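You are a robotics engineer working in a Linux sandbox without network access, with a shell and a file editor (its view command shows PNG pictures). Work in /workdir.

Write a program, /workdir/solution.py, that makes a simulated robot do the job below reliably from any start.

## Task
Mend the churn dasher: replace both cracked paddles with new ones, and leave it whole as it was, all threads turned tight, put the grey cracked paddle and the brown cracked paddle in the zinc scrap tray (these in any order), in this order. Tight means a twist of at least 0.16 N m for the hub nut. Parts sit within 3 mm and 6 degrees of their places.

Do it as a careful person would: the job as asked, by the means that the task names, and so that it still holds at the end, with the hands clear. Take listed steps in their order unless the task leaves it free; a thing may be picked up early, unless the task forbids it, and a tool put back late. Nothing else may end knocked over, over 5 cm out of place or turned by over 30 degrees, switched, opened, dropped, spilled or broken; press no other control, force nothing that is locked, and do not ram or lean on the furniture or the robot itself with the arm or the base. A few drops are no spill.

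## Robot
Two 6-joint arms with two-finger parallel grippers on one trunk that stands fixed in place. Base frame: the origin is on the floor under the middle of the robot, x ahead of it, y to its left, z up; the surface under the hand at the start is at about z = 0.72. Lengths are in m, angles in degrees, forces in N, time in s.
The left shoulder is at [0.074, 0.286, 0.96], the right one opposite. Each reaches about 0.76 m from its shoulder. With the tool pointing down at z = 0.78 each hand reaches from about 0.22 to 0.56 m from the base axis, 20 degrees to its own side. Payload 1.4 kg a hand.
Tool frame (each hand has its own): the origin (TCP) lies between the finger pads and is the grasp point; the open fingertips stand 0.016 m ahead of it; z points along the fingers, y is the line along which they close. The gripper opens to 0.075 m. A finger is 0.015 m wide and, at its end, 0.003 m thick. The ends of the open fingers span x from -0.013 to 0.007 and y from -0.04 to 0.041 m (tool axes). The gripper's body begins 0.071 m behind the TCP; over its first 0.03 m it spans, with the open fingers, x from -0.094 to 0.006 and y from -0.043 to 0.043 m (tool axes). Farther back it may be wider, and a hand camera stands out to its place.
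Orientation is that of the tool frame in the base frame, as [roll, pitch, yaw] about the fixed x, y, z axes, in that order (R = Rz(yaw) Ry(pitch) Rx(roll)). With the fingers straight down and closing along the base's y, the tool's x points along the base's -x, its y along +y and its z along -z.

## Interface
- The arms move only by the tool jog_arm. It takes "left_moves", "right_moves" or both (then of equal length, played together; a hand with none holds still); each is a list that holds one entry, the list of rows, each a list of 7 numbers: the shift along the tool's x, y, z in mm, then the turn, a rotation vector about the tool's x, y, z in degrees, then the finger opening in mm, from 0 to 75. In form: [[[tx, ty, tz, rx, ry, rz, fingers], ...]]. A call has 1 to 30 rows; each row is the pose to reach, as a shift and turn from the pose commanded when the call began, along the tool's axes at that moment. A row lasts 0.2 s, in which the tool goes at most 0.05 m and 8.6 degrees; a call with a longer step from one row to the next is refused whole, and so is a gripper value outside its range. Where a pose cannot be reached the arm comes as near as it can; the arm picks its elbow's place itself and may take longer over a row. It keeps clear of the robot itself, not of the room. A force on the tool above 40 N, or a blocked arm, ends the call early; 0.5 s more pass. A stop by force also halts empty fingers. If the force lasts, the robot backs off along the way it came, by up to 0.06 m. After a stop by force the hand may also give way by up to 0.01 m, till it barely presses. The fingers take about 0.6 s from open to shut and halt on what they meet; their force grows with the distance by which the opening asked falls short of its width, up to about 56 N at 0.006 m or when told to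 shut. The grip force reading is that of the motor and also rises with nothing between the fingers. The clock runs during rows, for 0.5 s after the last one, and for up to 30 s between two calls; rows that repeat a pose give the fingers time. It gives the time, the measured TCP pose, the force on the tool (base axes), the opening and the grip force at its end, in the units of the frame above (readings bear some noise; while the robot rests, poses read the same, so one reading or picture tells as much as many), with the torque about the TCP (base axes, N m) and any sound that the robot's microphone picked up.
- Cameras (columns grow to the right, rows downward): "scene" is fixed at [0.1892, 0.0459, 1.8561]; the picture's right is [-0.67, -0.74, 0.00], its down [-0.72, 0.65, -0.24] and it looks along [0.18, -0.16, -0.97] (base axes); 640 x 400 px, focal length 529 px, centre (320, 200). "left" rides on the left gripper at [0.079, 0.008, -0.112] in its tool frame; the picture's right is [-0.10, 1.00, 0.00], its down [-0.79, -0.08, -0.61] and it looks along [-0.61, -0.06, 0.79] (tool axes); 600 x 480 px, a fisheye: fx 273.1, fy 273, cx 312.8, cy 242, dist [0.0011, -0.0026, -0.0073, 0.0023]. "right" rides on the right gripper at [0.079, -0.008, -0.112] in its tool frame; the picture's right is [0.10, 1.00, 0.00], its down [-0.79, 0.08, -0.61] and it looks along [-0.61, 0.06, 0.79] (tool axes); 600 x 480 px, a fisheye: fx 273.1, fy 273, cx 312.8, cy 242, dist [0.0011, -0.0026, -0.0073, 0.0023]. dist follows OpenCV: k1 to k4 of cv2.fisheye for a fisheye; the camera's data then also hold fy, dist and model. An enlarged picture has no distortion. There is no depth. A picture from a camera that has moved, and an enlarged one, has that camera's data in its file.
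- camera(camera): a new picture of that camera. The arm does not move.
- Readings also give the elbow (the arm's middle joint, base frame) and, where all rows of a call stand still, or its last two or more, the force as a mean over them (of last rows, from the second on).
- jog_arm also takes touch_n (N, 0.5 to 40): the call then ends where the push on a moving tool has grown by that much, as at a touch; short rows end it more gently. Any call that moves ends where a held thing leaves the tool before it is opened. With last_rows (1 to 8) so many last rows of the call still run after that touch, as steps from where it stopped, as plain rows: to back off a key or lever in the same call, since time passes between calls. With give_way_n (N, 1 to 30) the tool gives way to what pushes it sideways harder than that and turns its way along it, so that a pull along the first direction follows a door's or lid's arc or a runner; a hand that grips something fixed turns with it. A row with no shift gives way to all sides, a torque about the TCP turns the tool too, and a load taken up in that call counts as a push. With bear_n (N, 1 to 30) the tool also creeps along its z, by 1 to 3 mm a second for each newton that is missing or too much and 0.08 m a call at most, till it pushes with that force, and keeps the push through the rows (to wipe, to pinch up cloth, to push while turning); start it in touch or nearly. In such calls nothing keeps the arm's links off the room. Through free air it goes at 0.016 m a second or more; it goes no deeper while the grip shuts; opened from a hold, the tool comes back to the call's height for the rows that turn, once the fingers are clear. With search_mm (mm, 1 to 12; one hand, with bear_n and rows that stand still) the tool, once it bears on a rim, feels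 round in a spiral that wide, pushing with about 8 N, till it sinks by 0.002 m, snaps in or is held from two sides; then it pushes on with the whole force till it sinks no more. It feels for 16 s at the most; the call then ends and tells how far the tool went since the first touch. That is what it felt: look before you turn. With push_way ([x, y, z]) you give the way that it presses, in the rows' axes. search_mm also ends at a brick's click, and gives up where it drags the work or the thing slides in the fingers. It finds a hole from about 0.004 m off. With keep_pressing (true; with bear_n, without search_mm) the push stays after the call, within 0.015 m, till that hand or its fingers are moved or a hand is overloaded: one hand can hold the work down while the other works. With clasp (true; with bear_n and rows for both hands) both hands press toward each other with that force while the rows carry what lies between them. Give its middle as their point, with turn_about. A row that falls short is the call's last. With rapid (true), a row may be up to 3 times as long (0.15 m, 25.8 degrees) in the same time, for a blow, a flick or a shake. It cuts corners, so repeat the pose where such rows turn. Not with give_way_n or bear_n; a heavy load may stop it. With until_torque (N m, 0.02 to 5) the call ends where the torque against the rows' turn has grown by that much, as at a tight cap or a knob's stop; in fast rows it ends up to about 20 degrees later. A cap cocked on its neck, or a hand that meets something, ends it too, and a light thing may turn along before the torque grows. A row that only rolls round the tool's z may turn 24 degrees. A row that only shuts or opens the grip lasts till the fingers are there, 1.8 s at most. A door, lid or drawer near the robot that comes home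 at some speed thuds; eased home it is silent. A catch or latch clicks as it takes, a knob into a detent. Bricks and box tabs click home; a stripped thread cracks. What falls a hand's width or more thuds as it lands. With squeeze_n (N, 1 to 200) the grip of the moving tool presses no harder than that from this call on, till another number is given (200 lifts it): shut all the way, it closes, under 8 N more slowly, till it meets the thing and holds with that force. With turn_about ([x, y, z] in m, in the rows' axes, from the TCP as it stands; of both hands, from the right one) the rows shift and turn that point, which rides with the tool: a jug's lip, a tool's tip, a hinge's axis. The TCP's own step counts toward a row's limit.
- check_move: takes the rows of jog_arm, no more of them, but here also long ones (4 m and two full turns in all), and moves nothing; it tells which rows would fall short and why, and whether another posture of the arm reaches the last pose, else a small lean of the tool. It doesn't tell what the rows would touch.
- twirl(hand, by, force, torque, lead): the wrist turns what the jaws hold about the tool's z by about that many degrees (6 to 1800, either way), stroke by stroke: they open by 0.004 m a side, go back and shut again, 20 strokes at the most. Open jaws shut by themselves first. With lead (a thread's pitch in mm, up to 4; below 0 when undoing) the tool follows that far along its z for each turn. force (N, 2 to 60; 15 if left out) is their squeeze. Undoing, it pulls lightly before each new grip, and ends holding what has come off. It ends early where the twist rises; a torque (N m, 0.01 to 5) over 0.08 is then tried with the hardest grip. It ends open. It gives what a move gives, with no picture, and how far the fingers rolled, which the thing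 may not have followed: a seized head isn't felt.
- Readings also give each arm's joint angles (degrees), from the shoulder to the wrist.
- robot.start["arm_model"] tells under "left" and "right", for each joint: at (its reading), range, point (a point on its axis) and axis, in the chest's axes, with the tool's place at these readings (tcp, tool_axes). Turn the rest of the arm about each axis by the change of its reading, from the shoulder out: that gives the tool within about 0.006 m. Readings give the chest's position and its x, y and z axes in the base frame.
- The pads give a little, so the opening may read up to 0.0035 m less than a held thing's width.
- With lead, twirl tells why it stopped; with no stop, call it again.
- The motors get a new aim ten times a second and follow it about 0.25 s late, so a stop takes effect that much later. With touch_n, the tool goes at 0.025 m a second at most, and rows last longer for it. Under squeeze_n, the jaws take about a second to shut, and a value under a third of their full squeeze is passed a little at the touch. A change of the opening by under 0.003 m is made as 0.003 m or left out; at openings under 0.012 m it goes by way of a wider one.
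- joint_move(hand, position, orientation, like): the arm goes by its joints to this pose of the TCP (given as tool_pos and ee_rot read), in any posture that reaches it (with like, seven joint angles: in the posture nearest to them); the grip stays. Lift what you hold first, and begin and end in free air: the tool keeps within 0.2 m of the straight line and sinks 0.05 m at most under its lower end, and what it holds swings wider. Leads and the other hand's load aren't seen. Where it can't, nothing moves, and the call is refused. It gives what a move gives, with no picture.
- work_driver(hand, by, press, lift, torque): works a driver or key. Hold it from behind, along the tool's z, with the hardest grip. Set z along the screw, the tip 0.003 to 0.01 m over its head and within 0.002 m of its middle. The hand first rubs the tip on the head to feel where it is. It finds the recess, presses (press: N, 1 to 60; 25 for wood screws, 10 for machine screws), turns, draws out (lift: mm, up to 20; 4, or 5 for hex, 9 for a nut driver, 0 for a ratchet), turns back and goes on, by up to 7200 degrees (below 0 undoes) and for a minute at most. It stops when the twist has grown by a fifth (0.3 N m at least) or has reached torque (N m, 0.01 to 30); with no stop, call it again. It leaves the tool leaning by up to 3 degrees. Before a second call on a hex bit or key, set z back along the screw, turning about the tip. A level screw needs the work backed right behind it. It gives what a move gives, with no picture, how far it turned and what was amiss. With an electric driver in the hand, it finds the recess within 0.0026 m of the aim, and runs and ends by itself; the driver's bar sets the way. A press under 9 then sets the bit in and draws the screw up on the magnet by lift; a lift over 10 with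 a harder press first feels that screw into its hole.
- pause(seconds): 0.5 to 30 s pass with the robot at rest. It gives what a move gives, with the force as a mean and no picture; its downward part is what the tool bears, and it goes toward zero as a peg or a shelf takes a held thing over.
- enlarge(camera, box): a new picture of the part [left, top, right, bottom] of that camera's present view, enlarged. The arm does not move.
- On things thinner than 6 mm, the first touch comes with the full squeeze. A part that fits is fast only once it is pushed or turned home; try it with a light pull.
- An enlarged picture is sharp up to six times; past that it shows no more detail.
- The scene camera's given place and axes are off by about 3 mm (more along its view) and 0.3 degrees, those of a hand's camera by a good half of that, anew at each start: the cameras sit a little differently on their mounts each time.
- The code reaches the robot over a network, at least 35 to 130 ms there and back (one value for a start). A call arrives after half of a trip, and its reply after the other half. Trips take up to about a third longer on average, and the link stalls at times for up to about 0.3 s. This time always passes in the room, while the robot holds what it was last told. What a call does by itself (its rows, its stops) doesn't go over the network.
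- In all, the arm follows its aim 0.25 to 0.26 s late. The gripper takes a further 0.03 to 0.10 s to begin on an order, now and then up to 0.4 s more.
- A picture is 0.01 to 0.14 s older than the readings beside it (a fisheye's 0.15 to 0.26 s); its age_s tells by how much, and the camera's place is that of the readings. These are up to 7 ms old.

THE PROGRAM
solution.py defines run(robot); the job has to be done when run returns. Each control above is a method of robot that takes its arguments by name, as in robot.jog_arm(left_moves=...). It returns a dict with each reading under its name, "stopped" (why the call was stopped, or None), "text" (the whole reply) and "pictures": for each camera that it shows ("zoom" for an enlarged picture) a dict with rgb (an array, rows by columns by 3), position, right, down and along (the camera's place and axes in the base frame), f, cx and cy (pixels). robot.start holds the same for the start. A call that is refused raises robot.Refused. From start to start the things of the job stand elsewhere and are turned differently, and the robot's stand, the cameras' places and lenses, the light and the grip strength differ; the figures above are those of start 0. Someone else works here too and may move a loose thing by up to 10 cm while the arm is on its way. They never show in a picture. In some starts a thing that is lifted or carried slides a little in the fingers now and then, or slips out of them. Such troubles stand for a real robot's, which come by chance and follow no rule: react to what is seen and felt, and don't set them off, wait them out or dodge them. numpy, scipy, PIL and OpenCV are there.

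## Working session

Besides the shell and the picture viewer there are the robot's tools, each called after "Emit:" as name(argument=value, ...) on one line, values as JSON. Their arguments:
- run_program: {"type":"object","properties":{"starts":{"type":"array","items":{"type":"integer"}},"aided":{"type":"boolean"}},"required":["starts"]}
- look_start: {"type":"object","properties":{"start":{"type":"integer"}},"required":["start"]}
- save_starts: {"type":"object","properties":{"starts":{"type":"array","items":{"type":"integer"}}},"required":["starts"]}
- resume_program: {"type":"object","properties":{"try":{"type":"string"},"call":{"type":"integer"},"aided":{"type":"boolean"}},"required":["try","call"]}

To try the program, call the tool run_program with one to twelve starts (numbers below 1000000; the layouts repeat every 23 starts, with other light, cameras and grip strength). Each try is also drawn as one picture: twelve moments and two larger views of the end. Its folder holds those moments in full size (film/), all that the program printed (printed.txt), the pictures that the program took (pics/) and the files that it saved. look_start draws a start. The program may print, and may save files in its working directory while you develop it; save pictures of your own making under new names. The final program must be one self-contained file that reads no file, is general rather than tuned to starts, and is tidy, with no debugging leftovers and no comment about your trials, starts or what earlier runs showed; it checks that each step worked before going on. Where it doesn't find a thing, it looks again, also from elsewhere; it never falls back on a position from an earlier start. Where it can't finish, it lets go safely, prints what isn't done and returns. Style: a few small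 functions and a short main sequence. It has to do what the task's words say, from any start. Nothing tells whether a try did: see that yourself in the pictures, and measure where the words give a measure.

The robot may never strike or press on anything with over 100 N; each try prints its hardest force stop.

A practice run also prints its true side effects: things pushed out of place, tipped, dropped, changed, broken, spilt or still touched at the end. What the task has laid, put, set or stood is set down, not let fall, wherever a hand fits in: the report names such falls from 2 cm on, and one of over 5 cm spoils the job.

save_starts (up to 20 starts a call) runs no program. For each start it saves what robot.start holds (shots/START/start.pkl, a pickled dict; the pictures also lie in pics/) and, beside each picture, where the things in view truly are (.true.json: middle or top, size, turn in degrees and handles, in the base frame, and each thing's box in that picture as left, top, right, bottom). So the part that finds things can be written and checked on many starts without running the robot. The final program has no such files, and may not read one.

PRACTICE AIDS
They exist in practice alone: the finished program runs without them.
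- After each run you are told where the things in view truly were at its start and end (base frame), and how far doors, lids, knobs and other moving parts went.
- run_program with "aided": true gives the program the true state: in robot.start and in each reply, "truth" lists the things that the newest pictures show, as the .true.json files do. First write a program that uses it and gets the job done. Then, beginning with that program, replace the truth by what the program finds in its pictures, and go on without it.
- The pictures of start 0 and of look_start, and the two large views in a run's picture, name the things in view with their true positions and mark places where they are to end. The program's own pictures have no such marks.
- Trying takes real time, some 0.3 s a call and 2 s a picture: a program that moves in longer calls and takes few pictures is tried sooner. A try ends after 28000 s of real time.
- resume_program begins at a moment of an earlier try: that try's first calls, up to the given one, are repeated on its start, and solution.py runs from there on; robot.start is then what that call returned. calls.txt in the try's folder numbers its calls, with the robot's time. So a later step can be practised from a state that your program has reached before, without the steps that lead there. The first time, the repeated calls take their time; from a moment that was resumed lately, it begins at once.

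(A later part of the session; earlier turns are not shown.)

```bash
cd /workdir/dev; mkdir -p old/v9; cp p*.py old/v9/; cat rp.py; echo ------; cat ld2.py; echo ------; cat t33.py; echo ------; cat t60.py; echo -----; cat t55.py; echo ----; cat mock.py; ls /workdir; ls /workdir/runs 2>/dev/null | tail -30
```

```text
# offline replay of a recorded try: python3 rp.py RUN [-dev] ; writes RUN/log.txt, RUN/ov/*.jpg
import sys,os,pickle,glob,time,copy
D='/workdir/runs/'+sys.argv[1].rstrip('/')
src=''.join(open('/workdir/dev/%s.py'%f).read() for f in('p1_geo','p2_vis','p3_arm','p4_job','p5_do')) if '-dev' in sys.argv else open(D+'/solution.py').read()
src=src.split('\nimport pickle as _pk')[0]
exec(compile(src,'sol','exec'))
np.set_printoptions(precision=2,suppress=True,linewidth=200)
LOG=pickle.load(open(D+'/rec.pkl','rb'));OUT=open(D+'/log.txt','w');os.makedirs(D+'/ov',exist_ok=True)
def L(*a): print(*a,file=OUT,flush=True)
def fmt(T):
    e=Rotation.from_matrix(T[:3,:3]).as_euler('xyz',degrees=True); return '[%.1f %.1f %.1f|%.1f %.1f %.1f]'%(*T[:3,3]*1e3,*e)
def fv(T):
    v=to_vector(T); return '(%.1f %.1f %.1f|%.1f %.1f %.1f)'%(*v[:3]*1e3,*np.degrees(v[3:]))
def wd(A,B):
    return '(%.1f %.1f %.1f|%.1f %.1f %.1f)'%(*(B[:3,3]-A[:3,3])*1e3,*np.degrees(Rotation.from_matrix(B[:3,:3]@A[:3,:3].T).as_rotvec()))
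PICS=dict(zip([i for i,l in enumerate(LOG) if l[0]=='enlarge' and not isinstance(l[2],str)],sorted(glob.glob(D+'/pics/*_zoom.png'))))
class End(Exception): pass
class Robot:
    class Refused(Exception): pass
    def __init__(s): s.i=0;s.start=s.load(0);s.truth=s.start.get('truth',[]);s.pic=None
    def load(s,i):
        r=copy.copy(LOG[i][2])
        if isinstance(r,str): raise s.Refused(r)
        if r.get('pictures'): r['pictures']={n:dict(p,rgb=cv2.imread(PICS[i] if i else D+'/pics/000_%s.png'%n)[:,:,::-1].copy()) for n,p in r['pictures'].items()}
        return r
    def __getattr__(s,name):
        def call(**k):
            if s.i+1>=len(LOG) or LOG[s.i+1][0]!=name: raise End('end at %d of %d (%s)'%(s.i,len(LOG),name))
            s.i+=1;r=s.load(s.i);s.truth=r.get('truth',s.truth)
            if r.get('pictures'): s.pic=r['pictures'].get('zoom')
            return r
        return call
R=Robot()
def tru(thing,pose=None):
    P=thing.pose if pose is None else pose;c=(P@shift(z=.012 if thing.kind is NUT else .075 if thing.kind is HUB else .015 if thing.kind is TRAY else .0165 if thing.kind is REST else 0))[:3,3]
    key={id(NUT):'hub nut',id(HUB):'dasher hub',id(TRAY):'tray',id(REST):'rest',id(PADDLE):'paddle'}[id(thing.kind)]
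    t=[t for t in R.truth if key in t['name'] and 'centre' in t and (key=='rest' or 'rest' not in t['name'])]
    if not t: return ''
    t=min(t,key=lambda t:norm(t['centre']-c));yaw=np.degrees(np.arctan2(P[1,0],P[0,0]))
    return 'TRUE-EST %s yaw %s/%.0f tilt %s/%.0f'%(((t['centre']-c)*1e3).round(0),t.get('yaw'),yaw,t.get('tilt'),np.degrees(np.arccos(P[2,2].clip(-1,1))))
def draw(view,items,z=1.3):
    im=cv2.resize((255*(view.rgb[:,:,::-1]/255.)**.6).astype(np.uint8),None,fx=z,fy=z,interpolation=cv2.INTER_CUBIC)
    for (s,T),col in zip(items,[(0,255,0),(0,255,255),(255,0,255),(255,255,0)]*5):
        for a in view.project(view.marks(s,T)[0],T)[1]: cv2.circle(im,tuple(np.round(((a+.5)*z-.5)*8).astype(int)),7,col,-1,cv2.LINE_AA,3)
    return im
FITS=[];_fit=View.fit
def fit(self,shape,pose,exp,prior):
    f=_fit(self,shape,pose,exp,prior);FITS.append((R.i,self,self.pose.copy(),shape,pose,prior,f));return f
View.fit=fit
def flush(tag,thing=None):
    out=''
    for i in sorted({f[0] for f in FITS}):
        fs=[f for f in FITS if f[0]==i];_,v,vp,shape,start,prior,f=max(fs,key=lambda f:f[6].score-.004*f[6].surprise);keepp=v.pose;v.pose=vp
        im=draw(v,[(shape,f.pose)]);cv2.putText(im,'%d %s %.2f'%(i,tag,f.score),(5,22),0,.7,(0,255,255),2);cv2.imwrite(D+'/ov/%03d_%s.jpg'%(i,tag.replace(' ','_')),im)
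        pickle.dump(dict(pic=PICS[i],f=v.focal,c=v.centre,pose=vp,cover=v.cover and tuple(v.cover),shape=tuple(shape),start=fs[0][4],prior=prior,fit=f.pose,score=f.score,truth=R.truth,kind=thing and thing.name),open(D+'/ov/%03d_%s.pkl'%(i,tag.replace(' ','_')),'wb'))
        v.pose=keepp;out+=' #%d %s n%d d%s'%(i,np.array(sorted({round(x[6].score,2) for x in fs})[::-1][:3]),len(v.marks(shape,f.pose)[0]),wd(fs[0][4],f.pose))
    FITS.clear();return out
def wrap(name):
    g=getattr(Bench,name)
    def w(self,*a,**k):
        thing=[x for x in a if isinstance(x,Thing)][0];r='raised';t0=time.time()
        try: r=g(self,*a,**k);return r
        finally:
            dt=time.time()-t0
            L(' ',name.upper(),thing.name,flush(name+' '+thing.name,thing),'=> %.1f'%(r*1e3) if isinstance(r,float) else 'NONE' if name=='look' and r is None else 'raised' if r=='raised' else '',tru(thing) if thing.place is not None else '','cpu %.1f'%dt,
              'off %s mount %s'%(a[0].offsets.round(1),fv(inv(a[0].given_mount)@a[0].mount)) if name=='look' and (thing.kind is HUB or thing.kind is REST) else fmt(thing.pose) if name=='find' and thing.place is not None else '')
    setattr(Bench,name,w)
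for n in('look','gauge','inspect','find'): wrap(n)
TGT=[None];_follow=Arm.follow
def follow(self,joints,*a,**k): TGT[0]=joints[-1];return _follow(self,joints,*a,**k)
Arm.follow=follow
JOG=[];_play=Arm.play
def play(self,aims,opening=None,**o):
    c0,r0=self.command,self.motors;who=[];f=sys._getframe(1)
    while f.f_code.co_name not in('persist','run','<module>'): who.append(f.f_code.co_name);f=f.f_back
    try: return _play(self,aims,opening,**o)
    finally:
        s=self.state;JOG.append(dict(i=R.i,side=self.side,cmd=np.r_[c0[None],aims],q0=r0,q1=self.motors,F=self.reading('force'),M=self.reading('ft_torque'),who=who,stop=s['stopped'],holds=self.holds,opt=o))
        held=[t for t in B.things if t.base is self]
        L(R.i,'%.1f'%s['time_s'],self.side[0],'<'.join(w for w in who if w not in('w','play','push','follow','sweep','swing','advance'))[:34],len(aims),fmt(self.pose),'err',wd(self.forward(TGT[0]),self.pose),'q',self.motors[2:3].round(0),'F',self.reading('force').round(0),'Mz %.2f'%self.reading('ft_torque')[2],'op %.1f'%(1e3*self.reading('opening')),s['stopped'] or '',s.get('sound') or '',tru(held[0]) if held else tru(B.nut) if 'stroke' in who or 'tighten' in who else '')
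Arm.play=play
_bi=Bench.__init__
def bi(s,r):
    global B;_bi(s,r);B=s
Bench.__init__=bi
def tinit(s,*a): Exception.__init__(s,*a);L('!!!',*a)
Trouble.__init__=tinit
_persist=persist
def persist(bench,step,*a):
    L('=====',step.__name__,*a,'at call',R.i);return _persist(bench,step,*a)
if __name__=='__main__':
    try: run(R)
    except End as e: L(e)
    pickle.dump(JOG,open(D+'/jog.pkl','wb'))
------
import sys,glob,pickle,time,types,os
exec(''.join(open('/workdir/dev/%s.py'%f).read() for f in('p1_geo','p2_vis','p3_arm','p4_job','p5_do')))
np.set_printoptions(precision=2,suppress=True,linewidth=200)
def load(f):
    d=pickle.load(open(f,'rb'));v=View(dict(rgb=cv2.imread(d['pic'])[:,:,::-1],f=d['f'],cx=d['c'][0]+.5,cy=d['c'][1]+.5),d['pose'],d['cover'] and Shape(*d['cover']));d['sh']=Shape(*d['shape'])
    return d,v
def terr(d,P):
    k=d['kind'];kind=NUT if 'nut' in k else HUB if 'dasher' in k else TRAY if 'tray' in k else REST if 'rest' in k else PADDLE
    c=(P@shift(z=.012 if kind is NUT else .075 if kind is HUB else .015 if kind is TRAY else .0165 if kind is REST else 0))[:3,3]
    key={id(NUT):'hub nut',id(HUB):'dasher hub',id(TRAY):'tray',id(REST):'rest',id(PADDLE):'paddle'}[id(kind)]
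    t=[t for t in d['truth'] if key in t['name'] and 'centre' in t and (key=='rest' or 'rest' not in t['name'])]
    if not t: return 999
    return min(norm(t['centre']-c) for t in t)*1e3
def draw(view,items,z=1.0):
    im=cv2.resize((255*(view.rgb[:,:,::-1]/255.)**.6).astype(np.uint8),None,fx=z,fy=z,interpolation=cv2.INTER_CUBIC)
    for (s,T),col in zip(items,[(0,255,0),(255,0,255),(0,255,255),(255,255,0)]*5):
        for a in view.project(view.marks(s,T)[0],T)[1]: cv2.circle(im,tuple(np.round(((a+.5)*z-.5)*8).astype(int)),9,col,-1,cv2.LINE_AA,3)
    return im
def tile(ims,out,cols=3,S=640):
    o=[]
    for im in ims:
        k=S/max(im.shape);im=cv2.resize(im,None,fx=k,fy=k,interpolation=cv2.INTER_AREA);t=np.zeros((S,S,3),np.uint8);t[:im.shape[0],:im.shape[1]]=im[:S,:S];o.append(t)
    while len(o)%cols: o.append(o[0]*0)
    cv2.imwrite(out,np.vstack([np.hstack(o[i:i+cols]) for i in range(0,len(o),cols)]))
------
exec(open('ld2.py').read())
ims=[]
for a in sys.argv[1:]:
    r,n=a.split('/');f=glob.glob('/workdir/runs/%s/ov/%s*.pkl'%(r if '_' in r else '013_start'+r,n))[0];d,v=load(f);im=draw(v,[(d['sh'],d['fit'])]);cv2.putText(im,a,(5,30),0,1,(0,255,255),2);ims.append(im)
tile(ims,'../v/a.png')
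------
exec(open('mock.py').read().split("if __name__=='__main__':")[0])
R=Robot(15);R.legs='';b=Bench(R)
for t in b.things[:3]: b.find(t)
print(fmt(b.hub.pose),fmt(b.tray.pose),fmt(b.rest.pose))
p=b.fitted[0];b.cracked=b.fitted[:2]
P=shift(.7412,.396,.752)@np.r_[np.c_[Rotation.from_euler('xyz',[160.3,90,0],degrees=True).as_matrix(),[0,0,0]],[[0,0,0,1]]]
p.attach(None,P);arm=b.arms[1]
for g in PADDLE.grasps:
    for k,H in enumerate(P@PADDLE.twins@g.pose):
        m=arm.margin(H)
        if m>-30: print(k,fmt(g.pose),fmt(H),'margin %.0f %.0f %.0f'%(m,arm.margin(shift(z=.05)@H),arm.margin(hover(H))),arm.inverse(H).round(0),'clear %.0f'%(1e3*arm_clearance(arm,H,hand_balls(g.opening),b.others(p))))
b.fitted[1].attach(None,shift(.339,-.105,.765)@turn('z',150))
for dx in 0,.005,.01,.015,.02:
    p.attach(None,shift(dx)@P)
    try:
        leg=plan(b,p,b.tray,*tray_goals(b,p));print(dx,leg.arm.side,fmt(leg.grasp.pose),leg.last,len(leg.goals))
    except Trouble as e: print(dx,e)
-----
# planning from a long edge: drop a paddle at random places in the mock
import sys
sys.argv=sys.argv[:1]+[a for a in sys.argv[1:]]
exec(open('mock.py').read().split("if __name__=='__main__':")[0])
rng=np.random.default_rng(int(sys.argv[1]))
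_pick=pick
def pick(bench,part,leg):
    _pick(bench,part,leg)
    if part.kind is PADDLE and R.which in part.name and not R.dropped:
        R.dropped=True
        for _ in range(100):
            P=shift(*(part.pose[:2,3]+rng.normal(0,.09,2)),TABLE)@turn('z',rng.uniform(0,360))@PADDLE.stances[R.st]
            if clearance(P,part.balls(),bench.others(part))>.01 and P[0,3]>.25: break
        R.legs+='DROP%s '%fmt(P);part.attach(None,P);leg.arm.holds=None;R.s[leg.arm.side+'_opening']=0;raise Trouble('x')
_ps=persist
def persist(bench,step,*a):
    if R.legs.count("!")>1: raise Trouble("stop")
    return _ps(bench,step,*a)
_plan=plan
def plan(*a,**k):
    if R.legs.count("!")>1: raise Trouble("again")
    return _plan(*a,**k)
for n in range(12):
    st=rng.integers(23);R=Robot(st);R.legs='';R.dropped=False;R.which=['cr','new'][n%2];R.st=3+n//2%2;t0=time.time()
    run(R);print(st,'cpu %.0f clear %.0f margin %.0f'%(time.time()-t0,R.minclear*1e3,R.minmargin),R.legs[:230],flush=True)
----
# kinematic dry run: truth in place of vision, to test planning on all layouts
for _f in ('p1_geo','p2_vis','p3_arm','p4_job','p5_do'):
    exec(compile(open('/workdir/dev/%s.py'%_f).read().replace('points[..., 0] - 0.13','points[..., 0] - (0.13 if __import__("sys")._getframe(2).f_code.co_name!="jog_arm" else -1)'),_f+'.py','exec'))
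import pickle,json,glob,sys,time,types
np.set_printoptions(precision=3,suppress=True,linewidth=170)
def fmt(T):
    e=Rotation.from_matrix(T[:3,:3]).as_euler('xyz',degrees=True); return '[%.0f %.0f %.0f|%.0f %.0f %.0f]'%(*T[:3,3]*1e3,*e)
V='-v' in sys.argv
class Robot:
    class Refused(Exception): pass
    def __init__(s,st):
        s.start=pickle.load(open(f'/workdir/shots/{st}/start.pkl','rb'));s.s={k:v for k,v in s.start.items() if k!='pictures'};s.t=0;s.calls=0;s.pics=0;s.minclear=1;s.minmargin=99;s.turns=THREAD;s.h=0
        T=[t for f in glob.glob(f'/workdir/shots/{st}/pics/*.true.json') for t in json.load(open(f))['things']];s.truth={}
        for t in T:
            n={'hub nut':'dasher'}.get(t['name'],t['name'])
            if n in('dasher','scrap tray','paddle rest'): s.truth[n]=shift(*t.get('centre',t.get('top'))[:2],TABLE)@turn('z',t['yaw']+(90 if n=='paddle rest' else 0))
        if 'paddle rest' not in s.truth:
            P={tuple(t['centre']):t['yaw'] for t in T if t['name']=='paddle' and t['centre'][1]>0};s.truth['paddle rest']=shift(*np.mean(list(P),0)[:2],TABLE)@turn('z',list(P.values())[0])
    def set(s,h,T):
        s.s[h+'_tool_pos']=T[:3,3].tolist();s.s[h+'_ee_rot']=Rotation.from_matrix(T[:3,:3]).as_euler('xyz',degrees=True).tolist()
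    def joint_move(s,hand,position,orientation,like):
        s.s[hand+'_tool_pos']=position;s.s[hand+'_ee_rot']=orientation;s.t+=3;return dict(s.s,stopped=None,text="")
    def pause(s,seconds): s.t+=.6;return dict(s.s,stopped=None,text="")
    def jog_arm(s,rapid=False,until_torque=None,touch_n=None,**k):
        h='left' if 'left_moves' in k else 'right';rows=k[h+'_moves'][0];a=[a for a in B.arms if a.side==h][0];assert 0<len(rows)<=30
        C=a.given_shoulder@tool_pose(a.command);P=np.array([C]+[C@to_pose(np.array(r[:6])*np.repeat([1e-3,np.pi/180],3)) for r in rows]);d,g=apart(P[:-1],P[1:]);f=3 if rapid else 1
        assert d.max()<=.05*f and g.max()<=8.6*f,(d,g)
        J=a.inverse(P);Ef=a.shoulder@turn('z',J[:,0])@shift(.02)@turn('y',J[:,1])@shift(z=UPPER_ARM)@turn('y',J[:,2])
        s.link=min(getattr(s,'link',1),clearance(Ef,np.array([(0,0,z,.04) for z in (.1,.15,.2,.2522)]),B.others(a)).min())
        if V:
            G=clearance(Ef,np.array([(0,0,z,.04) for z in (.1,.15,.2,.2522)]),B.others(a));k=G.argmin()
            if G[k]<.03: print('  LINK',(G*1e3).round(),fmt(Ef[k]@shift(z=.2522)),fmt(P[k]),J[k].round(),sys._getframe(6).f_code.co_name)
        s.minmargin=min(s.minmargin,a.margin(P).min())
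        if rapid and sys._getframe(4).f_code.co_name=='swing':
            c=(lambda p,b,o:clearance(p,b,o,True))(P,B.balls(a,rows[-1][6] or 1000*s.s[h+'_opening']),B.others(a)).min()
            if V and c<.008:
                bl=B.balls(a,rows[-1][6] or 1000*s.s[h+'_opening']);G=(lambda p,b,o:clearance(p,b,o,True))(P,bl,B.others(a));k=G.argmin();ob=min(B.others(a),key=lambda o:(lambda p,b,o:clearance(p,b,o,True))(P[k],bl,[o]));kb=np.argmin([(lambda p,b,o:clearance(p,b,o,True))(P[k],b[None],[ob]) for b in bl])
                print('  CLOSE',(G*1e3).round(),ob.name,(bl[kb]*1e3).round(),fmt(P[k]),'from',J[0].round(),fmt(P[0]),'to',J[-1].round(),fmt(P[-1]))
            if c<s.minclear: s.minclear=c;s.where=sys._getframe(6).f_code.co_name
        op=rows[-1][6];stop=None;E=a.given_shoulder@tool_pose(a.command*0+J[-1]-(J[-1]-J[-2]).clip(-.01,.01)*0-LEAD[0]);s.s[h+'_ft_torque']=[0,0,.5 if op==0 and s.h==0 else .1]
        if op==27:
            op=30.5;dy=(a.inverse(P[-1])-a.inverse(P[0]))[5]
            s.h-=dy/360*NUT_PITCH
            if s.h<THREAD: E=shift(z=P[0][2,3]-E[2,3])@E
            if s.h<0: s.h=0;stop='torque'
            s.h=min(s.h,THREAD)
        elif op==0:
            fr=sys._getframe(1);op=1000*s.s[h+'_opening']
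            while fr and 'grasp' not in fr.f_locals: fr=fr.f_back
            if fr and not a.holds: op=1000*fr.f_locals['grasp'].width
            if fr and fr.f_code.co_name=='tighten': s.s[h+'_ft_torque']=[0,0,.5]
        s.s[h+'_opening']=op/1000;s.set(h,E);s.t+=.2*len(rows)+.62;s.calls+=1
        return dict(s.s,stopped=stop,text="")
LEAD=[np.zeros(6)];_play=Arm.play
def follow(self,joints,opening=None,**o):
    return self.play(joints,opening,**o)
Arm.follow=follow;Arm.learn=lambda *a:None
def find(self,thing):
    if thing.name in R.truth: thing.attach(None,R.truth[thing.name])
    else: raise Exception('lost '+thing.name)
def look(self,arm,thing,*a):
    R.pics+=1;R.t+=1;thing.anchor=1;return True
def inspect(*a): R.pics+=1
Bench.find,Bench.look,Bench.inspect=find,look,inspect
def gauge(bench,arm,part,seat):
    R.pics+=1;h=R.h if part.kind is NUT else 0;part.base,part.place=bench.hub,shift(z=h)@seat;return h
Bench.gauge=gauge
def pick_out_cracked(bench):
    study(bench,bench.hub);bench.cracked=sorted(sorted(bench.fitted,key=lambda p:p.pose[0,3])[:2],key=lambda p:p.pose[1,3]);bench.slots=np.array([p.place for p in bench.cracked])
    for p in bench.cracked: p.name='cracked'
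    return True
STEPS[1]=('find',pick_out_cracked)
_init=Bench.__init__
def init(s,r):
    global B;_init(s,r);B=s
Bench.__init__=init
_adv,_choose,_T=advance,choose,Trouble.__init__
def choose(bench,part,leg,base):
    g=_choose(bench,part,leg,base);v=ease(bench,leg.arm,part,leg.grasp._replace(pose=inv(part.place)),g[None],rise(bench,part,base))[0]
    R.legs+='%s%s%d%s '%(part.name[:2],leg.arm.side[0].upper(),min(9,v*10),'^' if base is bench.tray and g[2,3]>.735 else '')
    if V: print('   ',part.name,leg.arm.side,'w',leg.grasp.width,'lean %.0f'%np.degrees(np.arcsin((g@inv(part.place))[2,0])),fmt(g),leg.last,'ease %.2f'%v,leg.arm.inverse(g@inv(part.place)).round(0),'in tray',fmt(inv(bench.tray.pose)@g) if base is bench.tray else '',fmt(bench.tray.pose) if base is bench.tray else '')
    return g
def tinit(s,*a): _T(s,*a);R.legs+='!(%s) '%a
Trouble.__init__=tinit
_print=print
def print(*a,**k):
    if not str(a[0]).startswith('The dasher'): _print(*a,**k)
if __name__=='__main__':
  for st in [int(a) for a in sys.argv[1:] if a.isdigit()] or range(23):
    R=Robot(st);R.legs='';t0=time.time()
    try: run(R);ok=''
    except Trouble as e: ok='FAIL'
    print(st,ok,'t %.0f calls %d pics %d cpu %.1f clear %.0f(%s) link %.0f margin %.0f'%(R.t,R.calls,R.pics,time.time()-t0,R.minclear*1e3,R.where,R.link*1e3,R.minmargin),R.legs[:260],flush=True)
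__pycache__
dev
pics
runs
shots
solution.py
start0
v
020_start207
020_start208
020_start51
021_start103
021_start206
021_start48
022_start206
022_start209
022_start210
022_start211
022_start212
022_start213
022_start214
022_start215
022_start216
022_start217
022_start218
022_start51
023_start219
023_start220
023_start221
023_start222
023_start223
023_start224
023_start225
023_start226
023_start227
023_start228
023_start229
023_start230
```

```bash
cd /workdir/dev; ls ../runs/023_start223/ov/*.pkl | sed 's/.*ov\///' | tail -45 | tr '\n' ' '; echo; grep -a "FIND" ../runs/0[12]*/log.txt | grep -av "dasher\|scrap tray\|paddle rest" | cut -c1-260 | tail -50
```

```text
552_find_grey_paddle.pkl 553_find_grey_paddle.pkl 559_find_grey_paddle.pkl 560_find_grey_paddle.pkl 562_find_grey_paddle.pkl 563_find_grey_paddle.pkl 564_find_grey_paddle.pkl 565_find_grey_paddle.pkl 568_find_grey_paddle.pkl 569_find_grey_paddle.pkl 570_find_grey_paddle.pkl 571_find_grey_paddle.pkl 574_find_grey_paddle.pkl 575_find_grey_paddle.pkl 576_find_grey_paddle.pkl 577_find_grey_paddle.pkl 580_find_grey_paddle.pkl 581_find_grey_paddle.pkl 582_find_grey_paddle.pkl 583_find_grey_paddle.pkl 586_find_grey_paddle.pkl 587_find_grey_paddle.pkl 588_find_grey_paddle.pkl 589_find_grey_paddle.pkl 592_find_grey_paddle.pkl 593_find_grey_paddle.pkl 594_find_grey_paddle.pkl 595_find_grey_paddle.pkl 598_find_grey_paddle.pkl 599_find_grey_paddle.pkl 600_find_grey_paddle.pkl 601_find_grey_paddle.pkl 604_find_grey_paddle.pkl 605_find_grey_paddle.pkl 609_look_grey_paddle.pkl 615_find_grey_paddle.pkl 616_find_grey_paddle.pkl 617_find_grey_paddle.pkl 618_find_grey_paddle.pkl 620_find_grey_paddle.pkl 621_find_grey_paddle.pkl 622_find_grey_paddle.pkl 623_find_grey_paddle.pkl 626_find_grey_paddle.pkl 627_find_grey_paddle.pkl 
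../runs/011_start3/log.txt:  FIND brown paddle  #248 [0.77 0.74 0.66] n54 d(-128.0 71.0 39.0|86.1 -31.0 -30.8) #249 [0.75 0.74 0.19] n49 d(39.0 18.8 -39.0|98.4 1.4 71.2)  TRUE-EST [ -9. -62.  83.] yaw 45.0/-133 tilt 0/90 cpu 6.7 [495.9 -136.2 726.0|-90.0 3.0 -
../runs/011_start3/log.txt:  FIND brown paddle  raised TRUE-EST [ -9. -62.  83.] yaw 45.0/-133 tilt 0/90 cpu 0.0 [495.9 -136.2 726.0|-90.0 3.0 -133.0]
../runs/013_start0/log.txt:  FIND hub nut  #63 [0.75 0.28 0.27] n138 d(-0.3 0.1 -0.4|-0.2 0.6 0.2) #64 [0.64 0.62] n138 d(0.0 0.0 -0.5|0.1 0.4 -1.9)  TRUE-EST [0. 1. 0.] yaw -57.0/-99 tilt 0/0 cpu 0.5 [382.8 -275.8 720.0|0.0 0.0 -99.1]
../runs/013_start11/log.txt:  FIND brown paddle  #130 [0.75 0.51 0.46] n136 d(119.9 28.1 0.3|0.1 -0.1 18.0) #131 [0.75 0.36 0.32] n136 d(-4.1 -1.2 1.7|0.4 -0.0 -0.1)  TRUE-EST [-108.   17.   83.] yaw 45.0/-162 tilt 1/90 cpu 7.8 [695.2 -264.8 726.0|-90.0 3.0 -1
../runs/013_start11/log.txt:  FIND hub nut  #251 [0.7  0.26 0.25] n132 d(1.1 -0.1 0.1|-0.1 0.5 -9.9) #252 [0.59] n132 d(-0.9 -0.3 0.6|-0.1 0.7 9.8)  TRUE-EST [-1. -0.  0.] yaw -118.0/-116 tilt 0/0 cpu 0.6 [441.8 -239.7 720.0|0.0 0.0 -116.1]
../runs/013_start13/log.txt:  FIND hub nut  #88 [0.69 0.17 0.16] n136 d(0.3 0.0 -0.4|-0.1 0.5 0.2) #89 [0.62 0.6 ] n136 d(-0.0 -0.0 -0.4|-0.1 0.0 -8.3)  TRUE-EST [0. 1. 0.] yaw -130.0/-126 tilt 0/0 cpu 0.9 [537.7 -316.2 720.0|0.0 0.0 -125.9]
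../runs/013_start14/log.txt:  FIND brown paddle  #365 [0.72 0.71 0.52] n300 d(-275.2 -8.1 -39.7|83.3 -35.6 -16.9) #366 [0.74 0.73 0.43] n300 d(1.0 0.1 -1.0|-1.5 0.3 -0.7)  TRUE-EST [-0.  2.  0.] yaw 145.0/145 tilt 90/90 cpu 8.2 [429.4 -380.5 726.0|-90.0 3.0 14
../runs/013_start14/log.txt:  FIND grey paddle  #394 [0.8  0.56 0.5 ] n121 d(-1.1 -0.4 -0.1|-0.0 -0.0 0.1) #395 [0.74 0.73 0.72] n121 d(0.1 -0.1 -0.6|-155.2 -90.1 -9.4)  TRUE-EST [-98.  -8.  83.] yaw 45.0/-150 tilt 0/90 cpu 7.5 [635.4 -140.0 726.0|90.0 3.0 -14
../runs/013_start16/log.txt:  FIND brown paddle  #396 [0.61 0.47 0.46] n249 d(-114.2 -285.0 -39.8|-23.7 99.8 85.8) #397 [0.64 0.31 0.27] n299 d(-1.2 -2.8 3.7|-0.9 0.6 0.5)  TRUE-EST [-2. -2.  4.] yaw -20.0/-20 tilt 90/90 cpu 11.1 [326.9 -59.4 726.0|-90.0 3.0 -
../runs/013_start2/log.txt:  FIND grey paddle  #382 [0.64 0.5  0.34] n300 d(-260.5 28.3 -41.5|83.8 -33.4 -10.7) #383 [0.6 0.4] n300 d(0.4 -0.9 0.3|0.2 0.6 -0.5)  TRUE-EST [-2.  4.  0.] yaw 150.0/151 tilt 90/90 cpu 13.0 [366.9 -378.0 726.0|-90.0 3.0 151.0]
../runs/013_start20/log.txt:  FIND brown paddle  #341 [0.76 0.62 0.52] n298 d(-0.0 0.8 0.6|-0.2 0.3 -1.6) #342 [0.77 0.49] n298 d(0.6 -0.2 -0.6|-0.1 0.0 -0.1)  TRUE-EST [0. 0. 0.] yaw 158.0/159 tilt 90/90 cpu 13.5 [392.8 -344.5 726.0|-90.0 3.0 158.6]
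../runs/013_start20/log.txt:  FIND grey paddle  #370 [0.71 0.58 0.47] n227 d(-147.5 -97.7 -0.2|176.0 35.8 9.4) #371 [0.79 0.4  0.39] n228 d(-0.6 -0.3 -0.9|-0.3 -0.1 -0.2)  TRUE-EST [ 0. -0.  0.] yaw -168.0/-168 tilt 90/90 cpu 11.2 [367.5 -241.8 726.0|90.0 3.0 
../runs/013_start3/log.txt:  FIND brown paddle  #300 [0.17 0.  ] n200 d(136.5 -225.0 0.8|-0.3 -0.1 -11.2) #301 [0.24 0.08 0.05] n209 d(87.3 -54.7 -0.3|0.4 0.9 166.1) #302 [0.33 0.32 0.29] n46 d(-14.6 0.7 -0.9|0.4 0.2 -29.3) #305 [0.48 0.47 0.36] n125 d(37.1 -1
../runs/013_start7/log.txt:  FIND hub nut  #248 [0.68 0.67 0.22] n135 d(0.5 0.5 -1.6|-0.2 0.6 -1.6) #249 [0.63 0.62 0.61] n136 d(0.1 0.0 -0.8|-0.3 0.2 0.4)  TRUE-EST [-3.  3.  0.] yaw -102.0/-120 tilt 0/0 cpu 1.3 [523.3 -338.2 720.0|0.0 0.0 -120.2]
../runs/013_start7/log.txt:  FIND brown paddle  #347 [0.4  0.36 0.33] n59 d(-41.4 -13.6 -0.2|-0.0 0.0 7.5) #348 [0.] n299 d(0.0 0.0 0.0|0.0 0.0 0.0) #349 [0.31 0.3  0.28] n210 d(-0.8 0.6 -0.1|0.9 0.1 3.6) #350 [0.] n299 d(0.0 0.0 0.0|0.0 0.0 0.0) #353 [0.55 0.
../runs/013_start7/log.txt:  FIND brown paddle  #362 [0.65 0.64 0.58] n120 d(-1.1 2.1 -0.1|178.9 13.9 9.4) #365 [0.54 0.53 0.52] n221 d(6.9 8.4 -0.2|121.3 132.6 8.8) #366 [0.56 0.35 0.16] n213 d(-9.8 -11.3 1.1|-119.4 -134.3 -8.6)  TRUE-EST [-108. -218.   83.] 
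../runs/014_start8/log.txt:  FIND hub nut  #237 [0.69 0.66 0.29] n93 d(0.7 0.1 0.4|-0.2 0.5 0.0) #238 [0.68 0.67 0.64] n95 d(-0.6 -0.0 1.0|0.0 0.6 0.0)  TRUE-EST [-1.  1.  0.] yaw 85.0/-87 tilt 0/0 cpu 0.6 [326.1 -329.6 720.0|0.0 0.0 -87.1]
../runs/015_start48/log.txt:  FIND new paddle  raised  cpu 0.0 [337.8 -2.4 814.8|-0.1 -0.2 -60.2]
../runs/015_start48/log.txt:  FIND new paddle  #145 [0.37 0.3  0.23] n158 d(140.3 43.8 -39.2|70.8 55.9 -12.9) #146 [0.69 0.31 0.2 ] n126 d(-26.7 -0.1 40.7|-27.1 -93.4 67.0)   cpu 5.7 [367.4 -44.7 765.0|0.0 0.0 -59.5]
../runs/018_start129/log.txt:  FIND brown paddle  #137 [0.63 0.61 0.  ] n156 d(-221.6 108.1 -40.7|-88.2 27.1 -31.4) #138 [0.7  0.69] n156 d(-0.4 0.4 -0.9|142.7 -108.3 9.9)   cpu 4.0 [501.4 -296.3 726.0|-90.0 3.0 142.7]
../runs/018_start129/log.txt:  FIND brown paddle  #353 [0.65 0.25 0.24] n161 d(-351.5 -81.4 -40.2|40.9 105.3 107.8) #354 [0.68 0.67 0.24] n159 d(-0.0 -0.4 -0.9|-140.9 111.0 -10.2)   cpu 5.2 [449.3 -336.8 726.0|-90.0 3.0 141.8]
../runs/020_start200/log.txt:  FIND hub nut  #80 [0.63 0.62 0.24] n85 d(-0.4 -0.2 -0.9|-0.2 0.4 -10.0) #81 [0.62 0.61] n87 d(0.1 0.0 -0.5|-0.3 0.5 0.4)   cpu 0.6 [266.3 -282.4 720.0|0.0 0.0 -97.3]
../runs/020_start204/log.txt:  FIND hub nut  #108 [0.65 0.12 0.11] n96 d(0.4 -0.5 -1.2|-0.2 0.6 -10.0) #109 [0.63 0.61] n98 d(0.3 0.1 -0.7|-0.1 0.4 -0.0)   cpu 0.4 [528.9 -316.0 720.0|0.0 0.0 -127.5]
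../runs/020_start208/log.txt:  FIND new paddle  #200 [0.59 0.55 0.54] n158 d(1.9 0.5 -0.8|-0.5 -0.2 -0.8) #201 [0.7  0.68 0.32] n162 d(-0.5 -0.1 0.1|-0.4 0.4 -0.3)   cpu 3.7 [460.9 42.1 726.0|-90.0 3.0 -60.5]
../runs/020_start208/log.txt:  FIND hub nut  #271 [0.6  0.17 0.16] n95 d(0.5 0.3 1.4|0.2 0.5 10.0) #272 [0.63 0.62 0.61] n92 d(-0.0 -0.3 -0.8|0.0 0.3 0.0)   cpu 0.4 [325.9 -325.2 720.0|0.0 0.0 100.7]
../runs/020_start51/log.txt:  FIND grey paddle  #101 [0.47 0.46 0.22] n133 d(-80.9 -58.8 0.2|132.7 121.5 -1.2) #102 [0.12 0.11 0.1 ] n131 d(63.3 70.9 1.3|-117.3 -135.0 3.2) #103 [0.15 0.14 0.12] n131 d(64.0 71.5 1.3|-131.7 122.5 0.6) #104 [0.16 0.15] n144 d(0.
../runs/020_start51/log.txt:  FIND brown paddle  raised  cpu 0.0 [472.6 -197.6 809.4|0.0 -0.3 135.4]
../runs/022_start51/log.txt:  FIND grey paddle  #98 [0.55 0.51 0.24] n159 d(0.5 1.4 -1.1|-0.6 -0.0 3.0) #99 [0.61 0.6  0.57] n154 d(-1.1 -0.5 0.1|-0.6 0.4 -0.1)   cpu 6.6 [479.6 -347.1 726.0|-90.0 3.0 152.7]
../runs/023_start222/log.txt:  FIND brown paddle  #139 [0.71 0.7  0.5 ] n87 d(-3.6 1.5 1.4|0.1 -0.2 -178.9) #140 [0.74 0.7  0.68] n85 d(1.1 0.6 -0.8|-0.0 -0.5 0.1)   cpu 8.0 [741.2 396.0 752.0|160.3 90.0 0.0]
../runs/023_start222/log.txt:  FIND hub nut  #265 [0.66 0.65 0.19] n93 d(-0.2 0.4 -0.1|-0.1 0.7 10.0) #266 [0.61 0.58] n91 d(0.2 -0.2 -0.5|-0.2 0.2 -10.1)   cpu 0.5 [540.8 -371.1 720.0|0.0 0.0 -97.0]
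../runs/023_start223/log.txt:  FIND brown paddle  #115 [0.65 0.64 0.27] n164 d(0.3 1.3 -1.0|-0.2 0.1 3.7) #116 [0.73 0.7 ] n166 d(-0.0 -0.0 -1.6|-0.4 -0.1 -0.2)   cpu 7.0 [509.6 -396.7 726.0|90.0 3.0 163.8]
../runs/023_start223/log.txt:  FIND brown paddle  #335 [0.28 0.25 0.21] n131 d(1.2 -1.2 -1.0|167.5 -63.9 9.4) #336 [0.28 0.27 0.26] n157 d(-2.2 0.5 2.6|-0.3 -0.1 0.6) #337 [0.28 0.27 0.25] n140 d(0.5 -1.6 -3.9|-0.4 0.0 -0.3) #338 [0.22 0.2  0.19] n113 d(2.1 3.
../runs/023_start223/log.txt:  FIND brown paddle  #387 [0.32 0.31 0.29] n119 d(-1.7 -0.0 -0.0|0.1 0.8 9.9) #388 [0.39 0.38 0.33] n121 d(-1.2 -0.9 -0.8|0.6 0.8 0.2) #389 [0.25 0.21 0.18] n121 d(0.4 0.7 -0.1|0.0 -0.5 -0.2) #390 [0.36 0.32 0.3 ] n124 d(-3.3 -4.1 
../runs/023_start223/log.txt:  FIND grey paddle  #472 [0.25 0.23 0.22] n80 d(-10.1 3.5 12.3|-1.2 90.2 3.9) #473 [0.09 0.06 0.  ] n22 d(0.8 1.2 -0.3|1.0 1.1 179.0) #474 [0.06 0.04 0.03] n76 d(-28.3 -12.7 -27.1|-65.0 -112.8 123.7) #475 [0.04 0.  ] n32 d(-13.9 -1
../runs/023_start223/log.txt:  FIND grey paddle  #559 [0.32 0.29 0.27] n46 d(-43.9 1.7 12.5|-122.0 -9.0 -123.7) #560 [0.02 0.  ] n42 d(-51.6 27.2 -14.5|-38.5 -81.3 -8.4) #562 [0.5  0.49 0.46] n116 d(-50.7 18.2 -0.0|0.4 -0.2 -0.3) #563 [0.41 0.33 0.31] n102 d(0
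../runs/023_start223/log.txt:  FIND grey paddle  #615 [0.43 0.42 0.39] n108 d(-3.9 -0.8 0.9|-167.6 62.6 0.2) #616 [0.43 0.35 0.31] n67 d(4.0 2.2 0.3|-168.0 63.1 -0.1) #617 [0.39 0.35 0.2 ] n85 d(-0.8 0.9 -1.8|-0.0 0.1 0.0) #618 [0.43 0.35 0.34] n75 d(2.3 3.3 -
../runs/023_start224/log.txt:  FIND new paddle  #208 [0.61 0.6  0.53] n157 d(1.4 3.8 -1.6|0.3 -0.2 -1.8) #209 [0.7  0.34 0.27] n116 d(1.2 1.0 -0.6|-0.1 0.5 0.8)   cpu 6.0 [371.9 139.8 765.0|0.0 0.0 179.6]
../runs/023_start224/log.txt:  FIND grey paddle  #372 [0.23 0.21 0.2 ] n149 d(-66.0 -25.5 -1.2|0.4 -0.2 -178.9) #373 [0.2  0.19 0.18] n148 d(0.5 -2.0 -2.2|-0.0 -0.2 -0.1) #374 [0.24 0.23 0.18] n153 d(35.0 17.4 0.6|-0.0 -1.1 -171.7) #375 [0.2  0.18 0.17] n151 d
../runs/023_start227/log.txt:  FIND new paddle  #229 [0.6  0.59 0.41] n140 d(0.9 -1.0 -1.7|-0.0 0.6 -0.2) #230 [0.6  0.56 0.54] n140 d(1.1 -0.3 -0.6|1.1 -0.5 179.9)   cpu 6.3 [326.5 141.2 752.0|-59.9 -90.0 0.0]
```

```bash
cd /workdir/dev; OMP_NUM_THREADS=1 python3 t33.py 023_start223/329 023_start223/335 023_start223/336 023_start223/341 023_start223/342 023_start223/343 2>&1 | tail -3
```

```text
(no output)
```

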